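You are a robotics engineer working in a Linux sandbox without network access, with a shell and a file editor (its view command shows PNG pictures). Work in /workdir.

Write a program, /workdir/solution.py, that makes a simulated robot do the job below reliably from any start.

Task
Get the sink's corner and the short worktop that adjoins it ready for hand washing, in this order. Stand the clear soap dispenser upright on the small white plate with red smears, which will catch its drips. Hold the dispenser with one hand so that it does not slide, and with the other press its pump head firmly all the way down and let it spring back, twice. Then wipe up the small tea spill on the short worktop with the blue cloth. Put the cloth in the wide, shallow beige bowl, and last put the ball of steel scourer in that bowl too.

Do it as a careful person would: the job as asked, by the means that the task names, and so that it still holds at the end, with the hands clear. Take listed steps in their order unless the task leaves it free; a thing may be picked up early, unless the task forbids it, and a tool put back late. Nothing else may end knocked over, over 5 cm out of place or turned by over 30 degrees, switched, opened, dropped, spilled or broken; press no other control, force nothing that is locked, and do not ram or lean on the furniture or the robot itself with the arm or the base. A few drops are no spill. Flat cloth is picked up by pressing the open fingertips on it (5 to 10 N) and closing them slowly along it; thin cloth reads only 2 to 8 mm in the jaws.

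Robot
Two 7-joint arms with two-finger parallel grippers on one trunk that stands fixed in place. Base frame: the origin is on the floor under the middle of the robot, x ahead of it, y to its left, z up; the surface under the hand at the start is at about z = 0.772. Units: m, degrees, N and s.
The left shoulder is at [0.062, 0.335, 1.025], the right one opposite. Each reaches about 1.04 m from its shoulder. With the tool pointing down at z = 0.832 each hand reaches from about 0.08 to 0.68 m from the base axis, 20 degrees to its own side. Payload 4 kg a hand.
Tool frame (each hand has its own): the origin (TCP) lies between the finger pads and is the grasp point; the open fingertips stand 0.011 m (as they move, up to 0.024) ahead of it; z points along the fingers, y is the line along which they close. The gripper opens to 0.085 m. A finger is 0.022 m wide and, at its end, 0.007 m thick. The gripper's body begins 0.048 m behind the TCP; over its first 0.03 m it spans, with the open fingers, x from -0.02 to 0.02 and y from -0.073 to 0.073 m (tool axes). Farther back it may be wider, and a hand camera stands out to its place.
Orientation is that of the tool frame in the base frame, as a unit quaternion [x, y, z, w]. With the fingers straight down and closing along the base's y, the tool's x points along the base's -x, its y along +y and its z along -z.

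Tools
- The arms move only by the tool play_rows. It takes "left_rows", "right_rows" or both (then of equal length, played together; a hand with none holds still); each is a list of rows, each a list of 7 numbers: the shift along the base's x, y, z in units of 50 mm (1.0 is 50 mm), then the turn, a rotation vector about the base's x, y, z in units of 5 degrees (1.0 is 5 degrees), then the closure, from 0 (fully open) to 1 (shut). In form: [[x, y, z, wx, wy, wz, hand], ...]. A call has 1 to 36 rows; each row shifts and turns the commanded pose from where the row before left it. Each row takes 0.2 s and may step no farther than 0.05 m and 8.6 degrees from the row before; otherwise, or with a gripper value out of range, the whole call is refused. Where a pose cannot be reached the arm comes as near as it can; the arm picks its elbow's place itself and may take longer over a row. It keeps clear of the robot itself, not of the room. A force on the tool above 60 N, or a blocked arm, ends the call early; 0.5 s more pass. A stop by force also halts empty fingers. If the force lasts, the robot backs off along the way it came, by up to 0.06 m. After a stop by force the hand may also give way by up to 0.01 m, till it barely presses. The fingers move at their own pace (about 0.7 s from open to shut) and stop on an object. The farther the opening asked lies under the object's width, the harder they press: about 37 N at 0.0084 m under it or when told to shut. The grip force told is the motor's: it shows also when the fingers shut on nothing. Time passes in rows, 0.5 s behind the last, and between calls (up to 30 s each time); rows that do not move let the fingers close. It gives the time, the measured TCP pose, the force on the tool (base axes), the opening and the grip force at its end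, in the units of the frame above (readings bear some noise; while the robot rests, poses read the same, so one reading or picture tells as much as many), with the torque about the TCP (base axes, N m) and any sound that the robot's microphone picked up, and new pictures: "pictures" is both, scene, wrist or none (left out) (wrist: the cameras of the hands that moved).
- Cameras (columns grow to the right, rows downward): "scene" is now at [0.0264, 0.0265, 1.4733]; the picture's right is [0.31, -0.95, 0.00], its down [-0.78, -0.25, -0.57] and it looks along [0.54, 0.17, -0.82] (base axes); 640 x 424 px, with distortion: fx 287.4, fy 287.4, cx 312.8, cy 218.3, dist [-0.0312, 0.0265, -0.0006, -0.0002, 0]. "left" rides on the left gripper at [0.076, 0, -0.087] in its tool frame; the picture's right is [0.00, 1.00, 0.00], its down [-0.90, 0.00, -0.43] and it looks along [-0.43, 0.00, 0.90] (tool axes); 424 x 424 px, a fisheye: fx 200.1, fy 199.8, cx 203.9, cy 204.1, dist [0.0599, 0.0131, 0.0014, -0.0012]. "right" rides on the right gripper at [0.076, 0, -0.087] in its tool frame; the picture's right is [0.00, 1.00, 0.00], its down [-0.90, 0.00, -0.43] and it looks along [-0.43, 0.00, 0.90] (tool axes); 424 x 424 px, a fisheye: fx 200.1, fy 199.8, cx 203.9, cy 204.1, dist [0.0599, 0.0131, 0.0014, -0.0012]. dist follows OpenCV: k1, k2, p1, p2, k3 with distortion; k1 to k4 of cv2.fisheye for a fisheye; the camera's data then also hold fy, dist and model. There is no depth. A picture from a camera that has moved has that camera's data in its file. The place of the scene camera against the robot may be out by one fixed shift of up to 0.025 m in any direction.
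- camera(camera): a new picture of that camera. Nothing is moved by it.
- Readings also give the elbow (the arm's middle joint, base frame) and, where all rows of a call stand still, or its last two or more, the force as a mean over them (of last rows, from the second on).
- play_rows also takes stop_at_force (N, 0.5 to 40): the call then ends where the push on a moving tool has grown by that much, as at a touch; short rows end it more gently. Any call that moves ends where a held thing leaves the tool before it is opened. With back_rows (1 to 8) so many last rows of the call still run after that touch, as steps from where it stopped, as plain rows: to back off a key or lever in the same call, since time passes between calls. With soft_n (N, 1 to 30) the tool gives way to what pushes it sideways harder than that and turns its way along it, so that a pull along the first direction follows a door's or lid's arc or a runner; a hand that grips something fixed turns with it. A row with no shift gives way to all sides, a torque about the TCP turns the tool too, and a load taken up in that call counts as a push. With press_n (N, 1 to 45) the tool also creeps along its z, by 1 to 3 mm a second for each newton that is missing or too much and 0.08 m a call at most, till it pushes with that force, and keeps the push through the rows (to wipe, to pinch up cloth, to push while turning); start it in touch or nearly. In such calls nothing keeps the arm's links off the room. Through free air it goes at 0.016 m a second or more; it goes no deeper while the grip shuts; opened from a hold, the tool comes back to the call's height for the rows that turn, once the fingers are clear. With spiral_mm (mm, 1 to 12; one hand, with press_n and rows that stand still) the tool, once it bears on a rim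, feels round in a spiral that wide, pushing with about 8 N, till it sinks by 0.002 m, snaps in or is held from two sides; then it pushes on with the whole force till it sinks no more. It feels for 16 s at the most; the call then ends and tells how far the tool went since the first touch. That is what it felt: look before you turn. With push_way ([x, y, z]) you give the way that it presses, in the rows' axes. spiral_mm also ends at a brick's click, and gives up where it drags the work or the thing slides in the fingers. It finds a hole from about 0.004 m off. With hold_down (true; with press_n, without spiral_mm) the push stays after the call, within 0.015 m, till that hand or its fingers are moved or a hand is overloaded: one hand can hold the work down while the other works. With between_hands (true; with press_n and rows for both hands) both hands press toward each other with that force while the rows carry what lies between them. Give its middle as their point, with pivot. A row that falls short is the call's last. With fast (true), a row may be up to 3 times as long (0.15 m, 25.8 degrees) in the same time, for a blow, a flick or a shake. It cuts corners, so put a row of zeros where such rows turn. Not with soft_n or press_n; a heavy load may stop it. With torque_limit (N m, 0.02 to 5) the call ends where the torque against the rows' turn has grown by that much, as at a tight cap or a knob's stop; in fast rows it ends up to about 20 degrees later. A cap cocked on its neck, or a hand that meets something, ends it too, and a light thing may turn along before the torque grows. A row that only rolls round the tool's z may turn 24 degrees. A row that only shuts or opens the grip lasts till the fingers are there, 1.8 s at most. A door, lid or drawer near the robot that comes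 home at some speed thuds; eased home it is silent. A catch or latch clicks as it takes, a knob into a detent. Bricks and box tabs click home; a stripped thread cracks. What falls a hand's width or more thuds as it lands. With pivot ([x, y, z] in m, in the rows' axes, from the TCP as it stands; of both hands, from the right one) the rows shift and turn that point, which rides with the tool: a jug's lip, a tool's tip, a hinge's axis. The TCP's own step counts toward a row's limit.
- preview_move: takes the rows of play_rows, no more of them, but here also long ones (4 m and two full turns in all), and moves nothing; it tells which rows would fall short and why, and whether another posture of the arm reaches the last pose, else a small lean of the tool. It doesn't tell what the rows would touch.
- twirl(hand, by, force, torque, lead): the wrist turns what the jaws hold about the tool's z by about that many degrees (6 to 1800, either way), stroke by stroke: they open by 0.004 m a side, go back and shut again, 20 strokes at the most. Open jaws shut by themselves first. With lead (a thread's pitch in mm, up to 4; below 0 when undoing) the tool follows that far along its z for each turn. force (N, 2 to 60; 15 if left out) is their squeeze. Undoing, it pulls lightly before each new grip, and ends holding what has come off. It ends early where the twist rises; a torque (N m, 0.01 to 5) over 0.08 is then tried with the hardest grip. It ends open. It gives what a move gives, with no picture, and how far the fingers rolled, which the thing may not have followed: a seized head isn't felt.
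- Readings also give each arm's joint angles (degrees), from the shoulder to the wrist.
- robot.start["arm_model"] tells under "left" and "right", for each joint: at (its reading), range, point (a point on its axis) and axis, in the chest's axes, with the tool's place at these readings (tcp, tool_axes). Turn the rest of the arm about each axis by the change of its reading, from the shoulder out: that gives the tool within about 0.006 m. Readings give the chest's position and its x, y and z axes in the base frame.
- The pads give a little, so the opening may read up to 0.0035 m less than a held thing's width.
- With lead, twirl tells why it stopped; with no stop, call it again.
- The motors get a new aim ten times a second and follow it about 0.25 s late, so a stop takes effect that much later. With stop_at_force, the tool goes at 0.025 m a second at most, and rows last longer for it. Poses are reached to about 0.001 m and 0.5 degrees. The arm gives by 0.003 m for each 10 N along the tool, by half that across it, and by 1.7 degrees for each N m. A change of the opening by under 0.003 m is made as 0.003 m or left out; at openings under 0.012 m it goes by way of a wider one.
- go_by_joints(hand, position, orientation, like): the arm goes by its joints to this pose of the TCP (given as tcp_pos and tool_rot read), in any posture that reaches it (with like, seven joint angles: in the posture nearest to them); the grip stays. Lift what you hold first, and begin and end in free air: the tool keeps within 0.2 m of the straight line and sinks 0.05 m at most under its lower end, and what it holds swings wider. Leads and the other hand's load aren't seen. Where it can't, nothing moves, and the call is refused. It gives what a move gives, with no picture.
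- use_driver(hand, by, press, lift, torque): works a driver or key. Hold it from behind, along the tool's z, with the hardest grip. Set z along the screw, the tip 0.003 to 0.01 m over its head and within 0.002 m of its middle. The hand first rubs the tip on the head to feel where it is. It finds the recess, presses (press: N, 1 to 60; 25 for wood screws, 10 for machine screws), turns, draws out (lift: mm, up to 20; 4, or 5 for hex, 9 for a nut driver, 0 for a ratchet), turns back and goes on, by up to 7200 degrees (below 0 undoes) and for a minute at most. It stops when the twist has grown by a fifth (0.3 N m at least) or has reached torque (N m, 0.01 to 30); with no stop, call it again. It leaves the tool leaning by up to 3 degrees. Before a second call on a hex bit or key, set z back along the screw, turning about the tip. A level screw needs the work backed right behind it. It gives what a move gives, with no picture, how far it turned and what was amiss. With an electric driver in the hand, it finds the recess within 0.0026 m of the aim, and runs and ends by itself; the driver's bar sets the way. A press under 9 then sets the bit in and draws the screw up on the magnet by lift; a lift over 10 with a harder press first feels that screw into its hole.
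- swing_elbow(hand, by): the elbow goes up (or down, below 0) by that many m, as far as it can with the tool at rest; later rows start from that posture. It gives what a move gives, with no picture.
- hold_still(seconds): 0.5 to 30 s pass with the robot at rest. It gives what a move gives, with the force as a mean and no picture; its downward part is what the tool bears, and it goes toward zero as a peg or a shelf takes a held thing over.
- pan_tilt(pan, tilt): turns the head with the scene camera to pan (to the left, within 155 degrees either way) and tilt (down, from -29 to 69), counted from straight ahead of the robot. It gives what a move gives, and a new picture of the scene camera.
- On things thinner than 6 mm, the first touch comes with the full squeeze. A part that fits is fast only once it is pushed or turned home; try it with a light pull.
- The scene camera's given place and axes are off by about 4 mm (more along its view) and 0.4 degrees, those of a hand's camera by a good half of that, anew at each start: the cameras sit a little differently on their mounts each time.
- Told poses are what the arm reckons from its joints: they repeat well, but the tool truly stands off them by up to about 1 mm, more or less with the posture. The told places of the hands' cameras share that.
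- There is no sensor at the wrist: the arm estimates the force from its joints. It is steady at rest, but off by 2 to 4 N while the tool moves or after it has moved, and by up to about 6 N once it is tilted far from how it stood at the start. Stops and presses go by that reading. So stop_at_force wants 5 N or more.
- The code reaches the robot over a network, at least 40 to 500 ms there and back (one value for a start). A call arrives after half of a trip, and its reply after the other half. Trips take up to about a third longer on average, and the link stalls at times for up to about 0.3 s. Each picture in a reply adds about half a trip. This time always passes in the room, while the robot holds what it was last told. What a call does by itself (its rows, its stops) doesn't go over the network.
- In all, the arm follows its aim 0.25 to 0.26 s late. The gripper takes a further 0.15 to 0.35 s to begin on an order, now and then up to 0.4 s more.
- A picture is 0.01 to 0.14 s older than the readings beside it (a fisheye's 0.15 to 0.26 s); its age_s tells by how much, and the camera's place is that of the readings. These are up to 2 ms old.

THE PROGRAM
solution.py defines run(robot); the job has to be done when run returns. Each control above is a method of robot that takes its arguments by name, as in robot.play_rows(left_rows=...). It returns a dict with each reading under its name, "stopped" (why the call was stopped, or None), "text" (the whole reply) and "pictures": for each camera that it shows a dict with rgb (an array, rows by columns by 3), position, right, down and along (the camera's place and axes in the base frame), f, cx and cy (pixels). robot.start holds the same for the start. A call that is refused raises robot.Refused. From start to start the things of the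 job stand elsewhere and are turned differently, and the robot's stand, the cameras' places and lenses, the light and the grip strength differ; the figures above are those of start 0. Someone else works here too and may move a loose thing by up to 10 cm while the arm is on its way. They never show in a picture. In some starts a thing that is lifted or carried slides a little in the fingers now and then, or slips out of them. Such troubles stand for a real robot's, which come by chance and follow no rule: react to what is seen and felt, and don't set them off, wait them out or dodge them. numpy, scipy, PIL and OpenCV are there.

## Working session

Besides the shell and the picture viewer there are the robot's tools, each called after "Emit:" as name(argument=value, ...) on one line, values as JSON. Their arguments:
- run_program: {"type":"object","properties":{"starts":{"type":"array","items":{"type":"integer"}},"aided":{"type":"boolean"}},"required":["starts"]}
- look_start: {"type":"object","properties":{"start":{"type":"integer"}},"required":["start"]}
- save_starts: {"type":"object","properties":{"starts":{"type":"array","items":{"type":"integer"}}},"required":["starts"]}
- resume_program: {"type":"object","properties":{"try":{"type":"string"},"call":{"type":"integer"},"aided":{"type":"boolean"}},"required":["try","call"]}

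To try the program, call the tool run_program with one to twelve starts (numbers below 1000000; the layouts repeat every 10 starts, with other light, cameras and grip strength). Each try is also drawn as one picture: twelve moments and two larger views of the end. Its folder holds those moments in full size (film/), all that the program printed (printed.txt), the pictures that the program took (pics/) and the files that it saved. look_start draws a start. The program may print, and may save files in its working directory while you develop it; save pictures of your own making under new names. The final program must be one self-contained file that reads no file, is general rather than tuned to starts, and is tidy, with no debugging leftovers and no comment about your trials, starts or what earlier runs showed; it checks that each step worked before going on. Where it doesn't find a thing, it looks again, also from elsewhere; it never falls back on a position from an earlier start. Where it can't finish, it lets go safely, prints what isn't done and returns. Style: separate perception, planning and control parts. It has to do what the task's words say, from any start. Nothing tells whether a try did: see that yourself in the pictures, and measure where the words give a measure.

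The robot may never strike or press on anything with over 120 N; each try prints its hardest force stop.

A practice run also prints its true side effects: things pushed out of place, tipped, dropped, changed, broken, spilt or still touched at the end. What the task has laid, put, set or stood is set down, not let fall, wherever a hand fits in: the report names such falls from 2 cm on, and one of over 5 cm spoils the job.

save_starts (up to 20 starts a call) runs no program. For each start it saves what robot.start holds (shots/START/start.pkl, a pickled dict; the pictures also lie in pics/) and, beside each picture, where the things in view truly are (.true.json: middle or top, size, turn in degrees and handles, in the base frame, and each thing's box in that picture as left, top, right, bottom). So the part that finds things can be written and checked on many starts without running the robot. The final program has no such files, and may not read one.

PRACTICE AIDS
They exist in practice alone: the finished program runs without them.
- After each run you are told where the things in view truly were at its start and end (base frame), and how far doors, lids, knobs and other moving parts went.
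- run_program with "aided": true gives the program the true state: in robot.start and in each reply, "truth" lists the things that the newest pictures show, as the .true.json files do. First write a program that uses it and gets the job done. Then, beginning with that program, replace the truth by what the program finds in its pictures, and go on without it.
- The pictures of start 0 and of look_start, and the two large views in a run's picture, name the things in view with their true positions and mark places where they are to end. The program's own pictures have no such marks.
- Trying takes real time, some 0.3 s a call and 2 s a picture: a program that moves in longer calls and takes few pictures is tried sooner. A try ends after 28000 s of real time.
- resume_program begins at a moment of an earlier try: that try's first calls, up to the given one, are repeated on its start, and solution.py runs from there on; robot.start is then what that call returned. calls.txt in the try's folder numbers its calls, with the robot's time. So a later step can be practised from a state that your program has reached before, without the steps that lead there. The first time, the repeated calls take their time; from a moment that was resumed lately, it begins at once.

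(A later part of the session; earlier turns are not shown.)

```bash
cd /workdir && wc -l src/main.py dev/*.py tools/* && sed -n 1,520p src/main.py
```

```text
  1038 src/main.py
    23 dev/cam.py
     5 dev/data.py
    51 dev/devtail.py
    25 dev/e1.py
    26 dev/e2.py
    40 dev/e3.py
    44 dev/e4.py
    26 dev/e5.py
    22 dev/e6.py
    93 dev/e7.py
    12 dev/k1.py
    17 dev/k2.py
    34 dev/kin.py
    52 dev/lib0.py
    23 dev/p1.py
    10 dev/t1.py
    19 dev/t10.py
    12 dev/t11.py
    12 dev/t12.py
    15 dev/t13.py
    21 dev/t14.py
    35 dev/t15.py
    32 dev/t16.py
    13 dev/t17.py
    17 dev/t2.py
    25 dev/t3.py
    33 dev/t4.py
    15 dev/t5.py
    22 dev/t6.py
    23 dev/t7.py
    25 dev/t8.py
    12 dev/t9.py
    11 tools/crop.py
     2 tools/mk.sh
     5 tools/reps.py
    14 tools/sheet.py
    10 tools/summ.py
    14 tools/zoom.py
  1928 total
"""Get the sink's corner and the short worktop ready for hand washing.

The right hand stands the soap dispenser on the plate and holds it. The left hand works the pump, wipes up
the tea and puts the cloth and the scourer in the bowl. Everything is found in the hand cameras' pictures,
and looked for again on the way to it. Units are metres, degrees and newtons, in the base frame.
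"""
import math
from collections import namedtuple
from functools import cached_property

import cv2
import numpy as np
from scipy.spatial.transform import Rotation

# ---------------------------------------------------------------------------------------------------------
# Sizes and geometry
# ---------------------------------------------------------------------------------------------------------

WORKTOP = 0.900
PLATE_RADIUS, PLATE_RIM, PLATE_FLOOR = 0.100, WORKTOP + 0.020, WORKTOP + 0.006
BOWL_RADIUS, BOWL_RIM, BOWL_FLOOR = 0.115, WORKTOP + 0.045, WORKTOP + 0.009
BOTTLE_RADIUS, BOTTLE_HEIGHT, PUMP_TRAVEL = 0.032, 0.1625, 0.009
FINGERTIP = 0.024  # how far the shut fingertips stand ahead of the TCP
UP = np.array([0.0, 0.0, 1.0])

Pose = namedtuple("Pose", "position rotation")


class Mishap(Exception):
    """Something did not go as planned; the step has to start afresh."""


def bearing(degrees):
    angle = np.radians(degrees)
    return np.stack([np.cos(angle), np.sin(angle), np.zeros_like(angle)], -1)


def wrap(degrees):
    return (degrees + 180.0) % 360.0 - 180.0


def at_height(point, z):
    return np.array([point[0], point[1], z])


def apart(a, b):
    """Distance in the horizontal plane."""
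    return np.linalg.norm(np.asarray(a)[..., :2] - np.asarray(b)[..., :2], axis=-1)


def span(half, step):
    count = round(half / step)
    return np.arange(-count, count + 1) * step


def grid(*axes):
    return np.stack(np.meshgrid(*axes, indexing="ij"), -1).reshape(-1, len(axes))


# ---------------------------------------------------------------------------------------------------------
# Perception
# ---------------------------------------------------------------------------------------------------------

class View:
    """One picture of a hand camera, with the model of its fisheye lens."""

    ZOOM = 2
    MOUNT_PLACE = np.array([0.076, 0.0, -0.087])
    MOUNT_AXES = np.array([[0.0, 1.0, 0.0], [-0.9, 0.0, -0.43], [-0.43, 0.0, 0.9]])

    def __init__(self, picture, opening):
        self.rgb = np.asarray(picture["rgb"])
        self.origin = np.array(picture["position"], float)
        self.axes = np.array([picture["right"], picture["down"], picture["along"]], float)
        self.focal = np.array([picture["f"], picture["fy"]])
        self.centre = np.array([picture["cx"], picture["cy"]])
        self.lens = np.array(picture["dist"], float)
        self.opening = opening
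        self._blurred = {}

    def _pixels(self, rays):
        off_axis = np.hypot(rays[..., 0], rays[..., 1]) + 1e-12
        angle = np.minimum(np.arctan2(off_axis, rays[..., 2]), 1.6)
        bent = angle * np.polyval([*self.lens[::-1], 1.0], angle * angle)
        return rays[..., :2] * (bent / off_axis)[..., None] * self.focal + self.centre

    def project(self, points):
        return self._pixels((points - self.origin) @ self.axes.T)

    def pixels_per_metre(self, point):
        return self.focal[0] / np.linalg.norm(point - self.origin)

    @cached_property
    def usable(self):
        """The pixels that show the room, not the rim of the lens or the camera's own gripper."""
        mask = np.zeros(self.rgb.shape[:2], np.uint8)
        mask[3:int(self.centre[1] + 0.32 * self.focal[1]), 3:-3] = 1
        rows, columns = np.indices(mask.shape)
        mask[np.hypot(columns - self.centre[0], rows - self.centre[1]) > 1.17 * self.focal[0]] = 0
        half = self.opening / 2
        tip = 0.026 - 0.26 * half
        for side in (-1, 1):
            for x, thickness, z in ((0.012, 0.012, (-0.03, tip)), (0.02, 0.034, (-0.05, tip - 0.038))):
                box = grid((-x, x), (side * (half - 0.002), side * (half + thickness)), z)
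                corners = self._pixels((box - self.MOUNT_PLACE) @ self.MOUNT_AXES.T)
                cv2.fillConvexPoly(mask, cv2.convexHull(corners.astype(np.int32)), 0)
        return mask

    @cached_property
    def _edges(self):
        """Edge directions as doubled angles, so that dark-to-light and light-to-dark count alike."""
        zoom = dict(dsize=None, fx=self.ZOOM, fy=self.ZOOM)
        grey = cv2.resize(np.log(self.rgb.astype(np.float32).mean(2) + 12), interpolation=cv2.INTER_CUBIC, **zoom)
        grey = cv2.GaussianBlur(grey, (0, 0), 0.6 * self.ZOOM)
        usable = cv2.resize(self.usable, interpolation=cv2.INTER_NEAREST, **zoom)
        gx, gy = cv2.Scharr(grey, -1, 1, 0), cv2.Scharr(grey, -1, 0, 1)
        power = gx * gx + gy * gy
        weight = usable / (power + 12 * np.median(power[usable > 0]) + 1e-9)
        return np.dstack([(gx * gx - gy * gy) * weight, 2 * gx * gy * weight]).astype(np.float32)

    def edge_support(self, points, tangents, blur):
        """For each point of a line in space: from 1 (an edge runs along it) to -1 (an edge runs across it)."""
        blur = round(blur, 1)
        if blur not in self._blurred:
            self._blurred[blur] = cv2.GaussianBlur(self._edges, (0, 0), blur * self.ZOOM)
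        field = self._blurred[blur]
        pixels = self.project(points)
        dx, dy = np.moveaxis(self.project(points + 0.001 * tangents) - pixels, -1, 0)
        column, row = np.moveaxis(np.rint((pixels + 0.5) * self.ZOOM - 0.5).astype(int), -1, 0)
        edge = field[row.clip(0, field.shape[0] - 1), column.clip(0, field.shape[1] - 1)]
        return (edge[..., 0] * (dy * dy - dx * dx) - edge[..., 1] * 2 * dx * dy) / (dx * dx + dy * dy + 1e-12)


def flank(profile, count):
    """Evenly spaced rows of (radius, height, their slopes) along a profile of (radius, height) corners."""
    corners = np.array(profile)
    lengths = np.r_[0, np.cumsum(np.linalg.norm(np.diff(corners, axis=0), axis=1))]
    marks = (np.arange(count) + 0.5) / count * lengths[-1]
    before, here, after = (np.stack([np.interp(marks + d, lengths, c) for c in corners.T], -1)
                           for d in (-0.002, 0, 0.002))
    return np.hstack([here, (after - before) / np.linalg.norm(after - before, axis=1, keepdims=True)])


def arc(radius, height, angles):
    """Rows of (radius, height, angle from the side that faces the camera) on a level circle."""
    return np.array([(radius, height, angle) for angle in angles])


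class Outline:
    """The outline of an upright round thing, in parts that all have to be seen for a good score."""

    def __init__(self, flanks, arcs):
        flanks, arcs = [np.vstack(part) for part in flanks], [np.vstack(part) for part in arcs]
        sizes = [len(part) for part in flanks + flanks + arcs]
        self.flanks, self.arcs = np.vstack(flanks), np.vstack(arcs)
        self.part_means = np.repeat(np.eye(len(sizes)) / sizes, sizes, axis=0)

    def _lines(self, feet, eye):
        x, y, rise = np.hsplit(eye - feet, 3)
        facing = np.degrees(np.arctan2(y, x))
        r, z, dr, dz = self.flanks.T
        grazing = np.degrees(np.arccos(np.clip((r + dr / dz * (rise - z)) / (np.hypot(x, y) + 1e-9), -1, 1)))
        points, tangents = [], []
        for side in (-1, 1):
            out = bearing(facing + side * grazing)
            points.append(out * r[:, None] + UP * z[:, None])
            tangents.append(out * dr[:, None] + UP * dz[:, None])
        r, z, angle = self.arcs.T
        points.append(bearing(facing + angle) * r[:, None] + UP * z[:, None])
        tangents.append(bearing(facing + angle + 90))
        return feet[:, None] + np.concatenate(points, 1), np.concatenate(tangents, 1)

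    def scores(self, view, feet, blur):
        parts = np.vstack([view.edge_support(*self._lines(some, view.origin), blur) @ self.part_means
                           for some in np.array_split(feet, 1 + len(feet) // 2000)])
        return np.exp(np.log(parts.clip(0) + 0.05).mean(1)) - 0.05

    def fit(self, view, foot, reach, below=0.002, above=0.002):
        """The best place for the foot near a guess, and its score."""
        scale = view.pixels_per_metre(foot + 0.12 * UP)
        coarse = grid(span(reach, 0.002), span(reach, 0.002), np.arange(-below, above + 1e-6, 0.001))
        fine = grid(span(0.002, 0.0005), span(0.002, 0.0005), span(0.0008, 0.0004))
        for shifts, blur in ((coarse, 0.0008 * scale), (fine, 0.0004 * scale)):
            scores = self.scores(view, foot + shifts, max(0.6, blur))
            foot = foot + shifts[scores.argmax()]
        return foot, scores.max()


SHOULDER = [(0.0305, 0.094), (0.0295, 0.100), (0.0270, 0.108), (0.0195, 0.116)]
COLLAR = flank([(0.0148, 0.124), (0.0148, 0.140)], 5)
TUBE = flank([(0.0061, 0.097), (0.0061, 0.115)], 3)
STEM = flank([(0.0042, 0.146), (0.0042, 0.152)], 1)
NECK = flank([(0.0064, 0.1545), (0.0064, 0.1585)], 2)
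NOZZLE = flank([(0.011, 0.159), (0.027, 0.159), (0.034, 0.156)], 12)
COLLAR_FOOT = arc(0.0148, 0.1234, range(-60, 61, 20))
COLLAR_TOP = arc(0.0134, 0.1413, (-50, -30, 30, 50))
HEAD_FRONT = [arc(0.0064, 0.1537, (-30, 0, 30)), arc(0.0098, 0.1603, (-45, -15, 15, 45))]

WHOLE_BOTTLE = Outline(
    flanks=[[flank([(0.031, 0.02)] + SHOULDER, 11)], [COLLAR, TUBE, STEM, NECK]],
    arcs=[[COLLAR_FOOT, COLLAR_TOP, arc(0.0105, 0.161, (-30, 30, 150, 210))],
          [arc(0.028, 0.0, (-50, 0, 50)), arc(0.031, 0.0636, (-60, -30, 0, 30, 60))],
          [arc(0.031, 0.0636, (120, 150, 210, 240))]])
BOTTLE_IN_HAND = Outline(flanks=[[flank(SHOULDER, 5), TUBE], [COLLAR, STEM]], arcs=[[COLLAR_FOOT], [COLLAR_TOP]])
PUMP_HEAD = Outline(flanks=[[NECK]], arcs=[[part] for part in HEAD_FRONT])


def find_bottle(view, around, reach, plate):
    """The middle of the dispenser's foot, standing upright on the worktop or on the plate, or None."""
    feet = at_height(around, WORKTOP) + grid(span(reach, 0.003), span(reach, 0.003), [0])
    feet[apart(feet, plate) < PLATE_RADIUS - BOTTLE_RADIUS, 2] = PLATE_FLOOR
    feet = feet[apart(feet, view.origin) > 0.05]
    blur = max(1.0, 0.0012 * view.pixels_per_metre(at_height(around, WORKTOP + 0.1)))
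    scores = WHOLE_BOTTLE.scores(view, feet, blur)
    fits = []
    for _ in range(6):
        peak = feet[scores.argmax()]
        scores[apart(feet, peak) < 0.025] = -1
        fits.append((*WHOLE_BOTTLE.fit(view, peak, 0.006), peak[2]))
    foot, score, floor = max(fits, key=lambda fit: fit[1])
    rival = max((other_score for other, other_score, _ in fits if apart(other, foot) > 0.04), default=0)
    return at_height(foot, floor) if score > max(0.18, 1.3 * rival) else None


def find_bottle_in_hand(view, expected):
    """The foot of the dispenser that stands or hangs between the camera's own fingers, or None."""
    foot, score = BOTTLE_IN_HAND.fit(view, expected, 0.008, below=0.040, above=0.008)
    return foot if score > 0.18 else None


def pump_depth(view, foot):
    """How far the pump head is pushed down."""
    depths = np.arange(-0.003, PUMP_TRAVEL + 0.003, 0.00025)
    return depths[PUMP_HEAD.scores(view, foot - depths[:, None] * UP, 1.0).argmax()]


class NozzleVotes:
    """What all pictures so far say about the direction of the dispenser's nozzle."""

    STEP = 3.0
    AZIMUTHS = np.arange(0, 360, STEP)

    def __init__(self):
        self.votes = np.zeros(len(self.AZIMUTHS))

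    def add(self, view, foot):
        foot, score = WHOLE_BOTTLE.fit(view, foot, 0.008, 0.003, 0.003)
        if score < 0.15:
            return
        r, z, dr, dz = NOZZLE.T
        out = bearing(self.AZIMUTHS)[:, None]
        along = out * dr[:, None] + UP * dz[:, None]
        tries = []
        for shift in grid(span(0.0008, 0.0008), span(0.0008, 0.0008)) @ view.axes[:2]:
            middle = foot + shift + out * r[:, None] + UP * z[:, None]
            sight = middle - view.origin
            across = np.cross(along, sight / np.linalg.norm(sight, axis=-1, keepdims=True))
            length_seen = np.linalg.norm(across, axis=-1) + 1e-9
            across *= 0.003 / length_seen[..., None]
            sides = [(view.edge_support(middle + side * across, along, 0.6) * length_seen).mean(1) for side in (-1, 1)]
            tries.append(0.3 * np.mean(sides, 0) + 0.7 * np.min(sides, 0))
        self.votes += np.max(tries, 0)

    def turn(self, degrees):
        self.votes = np.roll(self.votes, round(degrees / self.STEP))

    @property
    def azimuth(self):
        return self.AZIMUTHS[self.votes.argmax()]

    @property
    def sure(self):
        others = self.votes[np.abs(wrap(self.AZIMUTHS - self.azimuth)) > 30]
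        return self.votes.max() > max(0.3, 1.5 * others.max())


class TopView:
    """A picture redrawn as a level plane seen from above, with colours relative to the bare worktop."""

    CELL = 0.002
    XY = np.array([0.16, -0.45]) + CELL * np.moveaxis(np.indices((380, 600)), 0, 2)

    def __init__(self, view, height):
        points = np.dstack([self.XY, np.full(self.XY.shape[:2], height)])
        columns, rows = np.moveaxis(view.project(points).astype(np.float32), 2, 0)
        sight = points - view.origin
        steep = -sight[..., 2] > 0.3 * np.linalg.norm(sight, axis=-1)
        self.seen = steep & (cv2.remap(view.usable, columns, rows, cv2.INTER_NEAREST) > 0)
        light = np.log(cv2.remap(view.rgb, columns, rows, cv2.INTER_LINEAR).astype(np.float32) + 6)
        tone = np.dstack([light[..., 0] - light[..., 1], light[..., 2] - light[..., 1], light.mean(2)])
        greyish = self.seen & (np.abs(tone[..., 0] - tone[..., 1]) < 0.35) & (np.abs(self.XY[..., 0] - 0.55) < 0.25)
        if greyish.any():
            tone -= np.median(tone[greyish], 0)
        tone *= self.seen[..., None]
        self.red, self.blue = np.moveaxis(cv2.GaussianBlur(tone[..., :2], (0, 0), 0.8), 2, 0)
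        self.bright = tone[..., 2]
        self.warmth = self.red - self.blue
        self.is_blue = self.warmth < -0.4
        self.is_beige = (self.warmth > 0.22) & (self.blue < -0.13) & (self.red > -0.06)

    def within(self, centre, radius):
        return apart(self.XY, centre) < radius

    def best(self, scores):
        cell = np.unravel_index(scores.argmax(), scores.shape)
        return self.XY[cell], scores[cell]

    def ring_mean(self, values, inner, outer):
        """For each cell, the mean of the values that lie between two distances from it."""
        distance = np.hypot(*np.meshgrid(span(outer, self.CELL), span(outer, self.CELL)))
        kernel = ((distance >= inner) & (distance <= outer)).astype(np.float32)
        return cv2.filter2D(values.astype(np.float32), -1, kernel / kernel.sum(), borderType=cv2.BORDER_CONSTANT)

    def grown(self, mask, by):
        size = 2 * round(by / self.CELL) + 1
        return cv2.dilate(mask.astype(np.uint8), cv2.getStructuringElement(cv2.MORPH_ELLIPSE, (size, size))) > 0

    def blobs(self, mask, least_area, most_area):
        """The connected parts of a mask that have a fitting area, largest first."""
        _, labels, stats, _ = cv2.connectedComponentsWithStats(mask.astype(np.uint8))
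        areas = stats[:, cv2.CC_STAT_AREA] * self.CELL ** 2
        return [labels == i for i in np.argsort(-areas) if i > 0 and least_area <= areas[i] <= most_area]


def find_plate(view):
    """The middle of the pale, round thing with red smears, or None."""
    top = TopView(view, PLATE_RIM)
    smears = (top.red > 0.14) & (top.blue > -0.5 * top.red) & (top.bright > -0.5)
    pale = top.ring_mean(top.seen & ~top.is_beige & (top.bright > -0.15), 0, 0.08) > 0.5
    rough, share = top.best(top.ring_mean(smears, 0, 0.07) * pale)
    if share < 0.02:
        return None
    angles = np.arange(0, 360, 6.0)
    centres = at_height(rough, PLATE_RIM) + grid(span(0.07, 0.002), span(0.07, 0.002), [0])
    rims = view.edge_support(centres[:, None] + PLATE_RADIUS * bearing(angles), bearing(angles + 90), 0.8).mean(1)
    return centres[rims.argmax(), :2] if rims.max() > 0.25 else None


def find_bowl(view):
    """The middle of the wide beige disc, or None."""
    top = TopView(view, BOWL_RIM)
    beige = np.where(top.is_beige, 1, -1) * (top.seen & ~top.is_blue)
    inside = top.ring_mean(beige, BOWL_RADIUS - 0.02, BOWL_RADIUS)
    outside = top.ring_mean(beige, BOWL_RADIUS, BOWL_RADIUS + 0.02)
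    centre, score = top.best((inside - outside) / 2)
    return centre if score > 0.22 else None


def find_cloth(view, height=WORKTOP + 0.006):
    """The points that the blue cloth covers, or None."""
    top = TopView(view, height)
    blobs = top.blobs(top.is_blue, 0.002, 0.03)
    return top.XY[blobs[0]] if blobs else None


def find_spill(view):
    """The points of the small tan puddle that has bare worktop all round it, or None."""
    top = TopView(view, WORKTOP)
    bare = top.seen & (np.abs(top.warmth) < 0.12) & (np.abs(top.bright) < 0.45)
    for blob in top.blobs((top.warmth > 0.14) & (top.blue < -0.08), 0.0004, 0.01):
        around = top.grown(blob, 0.014) & ~top.grown(blob, 0.006)
        if bare[around].mean() > 0.65 and 0 < np.median(top.red[blob]) < 0.2 and np.median(top.blue[blob]) > -0.45:
            return top.XY[blob]
    return None


def find_traces(view, spill, dishes):
    """The points near the former spill that still show tea; None if the place itself is hidden."""
    top = TopView(view, WORKTOP)
    clear = top.seen & ~top.grown(top.is_blue, 0.006)
    for dish in dishes:
        clear &= ~top.within(dish.centre, dish.radius + 0.015)
    if clear[top.within(spill, 0.035)].mean() < 0.6:
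        return None
    clear &= top.within(spill, 0.085)
    tea = clear & (top.warmth > np.median(top.warmth[clear]) + 0.06) & (top.blue < np.median(top.blue[clear]) - 0.03)
    return top.XY[np.any(top.blobs(tea, 0.00001, 1.0) + [np.zeros_like(tea)], 0)]


def find_scourer(view, plate, height=WORKTOP + 0.013):
    """The middle of the small patch of strong texture that has no direction, or None."""
    top = TopView(view, height)
    gx, gy = np.gradient(cv2.GaussianBlur(top.bright, (0, 0), 0.7))
    weight = ~top.grown(~top.seen, 0.006) / (gx * gx + gy * gy + 0.06 ** 2)
    xx, yy, xy = (top.ring_mean(product * weight, 0, 0.009) for product in (gx * gx, gy * gy, gx * gy))
    grain = xx + yy - np.hypot(xx - yy, 2 * xy)
    scores = top.ring_mean(grain, 0, 0.024) - 2 * top.ring_mean(grain, 0.045, 0.065)
    centre, score = top.best(scores * ~top.within(plate, PLATE_RADIUS))
    if score < 0.27:
        return None
    return top.XY[top.within(centre, 0.045) & (grain > 0.4 * grain[top.within(centre, 0.02)].mean())].mean(0)


# ---------------------------------------------------------------------------------------------------------
# Planning
# ---------------------------------------------------------------------------------------------------------

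GRASP_HEIGHT, GRASP_DEPTH, GRASP_PITCH = 0.062, 0.004, 10.0
FOREHAND = 0.31  # from the wrist to the TCP
WRIST_LIMIT = 0.57  # the right wrist stays short of this x, clear of the taps and of what lies by them
OVER_BOTTLE = PLATE_FLOOR + BOTTLE_HEIGHT + 0.05
LEFT_SHOULDER = np.array([0.062, 0.335])
GRIPPER_BALLS = np.array([(0, y, z, r) for side in (-1, 1) for y, z, r in
                          ((side * 0.045, 0.005, 0.012), (side * 0.055, -0.03, 0.02), (side * 0.05, -0.065, 0.028))]
                         + [(0.076, 0, -0.095, 0.03), (0, 0, -0.14, 0.05)])

Obstacle = namedtuple("Obstacle", "centre radius top")


def side_frame(heading, pitch):
    """Fingers along the heading and pitched down, closing level, with the camera on top."""
    along = bearing(heading) * math.cos(math.radians(pitch)) - UP * math.sin(math.radians(pitch))
    across = bearing(heading - 90)
    return np.column_stack([np.cross(across, along), across, along])


def down_frame(yaw, lean=0.0):
    """Fingers down and leaning out along the yaw, with the camera on the near side."""
    return Rotation.from_euler("ZY", [yaw, -lean], degrees=True).as_matrix() @ np.diag([-1.0, 1.0, -1.0])


RIGHT_POSTURE = [-45, 25, -20, 95, -35, 95, 120]
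RIGHT_LOOKOUTS = [Pose(np.array(place), side_frame(heading, pitch)) for place, heading, pitch in (
    ((0.46, -0.42, 1.14), 75, 35), ((0.46, -0.34, 1.16), 85, 45), ((0.43, -0.42, 1.15), 55, 45))]
LEFT_LOOKOUTS = [Pose(np.array(place), down_frame(yaw, lean)) for place, yaw, lean in (
    ((0.44, 0.14, 1.18), 10, 0), ((0.60, 0.11, 1.13), 5, 22), ((0.50, 0.02, 1.17), 0, 5),
    ((0.44, 0.32, 1.17), 35, 0), ((0.55, 0.24, 1.16), 25, 15))]


def side_grasp(foot, heading, back=0.0, rise=0.0, pitch=GRASP_PITCH):
    """The pose that holds the dispenser from the side, or one on the way there."""
    along = side_frame(heading, GRASP_PITCH)[:, 2]
    return Pose(foot + (GRASP_HEIGHT + rise) * UP + (GRASP_DEPTH - back) * along, side_frame(heading, pitch))


def held_foot(pose):
    """Where the dispenser's foot is when it is held as planned."""
    return pose.position - GRASP_HEIGHT * UP - GRASP_DEPTH * pose.rotation[:, 2]


def headings_at(foot, back):
    """The headings that keep the right wrist clear of the room, easiest first."""
    easiest = math.degrees(math.acos(np.clip((foot[0] - 0.46) / 0.3, -0.4, 0.9)))
    options = [easiest + 5 * step for step in sorted(range(-5, 6), key=abs)]
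    return [h for h in options if max(foot[0] - d * bearing(h)[0] for d in (FOREHAND, FOREHAND + back)) < WRIST_LIMIT]


def nozzle_stroke(azimuth, lowest, highest):
    """From which heading to which the dispenser is to be turned, so that its nozzle points away from the hand."""
    error = wrap(azimuth - (lowest + highest) / 2)
    if abs(error) <= 35:
        return None
    turn = min(abs(error) - 15, highest - lowest)
    return (highest, highest - turn) if error > 0 else (lowest, lowest + turn)


def easy_yaw(point):
    """The yaw of the left hand at which its wrist has room to turn either way."""
    dx, dy = point[:2] - LEFT_SHOULDER
    return math.degrees(math.atan2(dy, dx)) + 35


def clearance(pose, obstacles):
    """The least level gap between the gripper and the obstacles that rise as high as it."""
    centres, radii = pose.position + GRIPPER_BALLS[:, :3] @ pose.rotation.T, GRIPPER_BALLS[:, 3]
    gaps = [(apart(centres, o.centre) - o.radius - radii)[centres[:, 2] - radii < o.top] for o in obstacles]
    return np.concatenate(gaps + [[1.0]]).min()


def down_frames(point, yaws, leans, obstacles):
    """Ways for the left hand to come down on a point: in the given order, but those with room first."""
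    frames = [down_frame(yaw, lean) for lean in leans for yaw in yaws]
    return sorted(frames, key=lambda frame: -min(clearance(Pose(point, frame), obstacles), 0.01))


def cloth_yaws(cells):
    """Yaws that close the fingers along one of the cloth's edges, then any other."""
    easy = easy_yaw(cells.mean(0))
    edge = cv2.minAreaRect(cells.astype(np.float32))[2]
    first = (edge - easy + 20) % 90 + easy - 20
    return [first, first + 90, easy, easy + 45]


def route(start, goal, bottle):
    """Poses from start to goal: straight, or over the dispenser if it stands in the way."""
    line = np.linspace(start.position, goal.position, 30)
    if bottle is None or not ((apart(line, bottle) < 0.15) & (line[:, 2] < OVER_BOTTLE - 0.01)).any():
        return [goal]
    return [Pose(at_height(p.position, max(p.position[2], OVER_BOTTLE)), p.rotation) for p in (start, goal)] + [goal]


def wiping_path(cells, yaw, dishes):
    """Points a centimetre apart along lanes that go to and fro over the cells and keep off the dishes."""
    axes = bearing(np.array([yaw, yaw + 90]))[:, :2]
    (back, right), (front, left) = (cells @ axes.T).min(0), (cells @ axes.T).max(0)
    half = max((left - right) / 2 - 0.008, 0.008)
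    corners = []
    for i, lane in enumerate((left + right) / 2 + np.linspace(half, -half, 1 + math.ceil(half / 0.011))):
        corners += [(front + 0.025, lane), (back - 0.025, lane)][::-1 if i % 2 else 1]
    corners = np.array(corners) @ axes
    path = np.vstack([corners[:1]] + [np.linspace(a, b, 1 + math.ceil(apart(a, b) / 0.01))[1:]
                                      for a, b in zip(corners, corners[1:])])
    for dish in dishes:
        distance = apart(path, dish.centre)[:, None] + 1e-9
        path = dish.centre + (path - dish.centre) * np.maximum(1, (dish.radius + 0.035) / distance)
    return path


# ---------------------------------------------------------------------------------------------------------
# Control
# ---------------------------------------------------------------------------------------------------------

class Hand:
    """One arm with its gripper and its camera."""

    ROW_SHIFT, ROW_TURN, MOST_ROWS = 0.05, 5.0, 36

    def __init__(self, robot, side):
        self.robot, self.side = robot, side
        self.readings = robot.start
```

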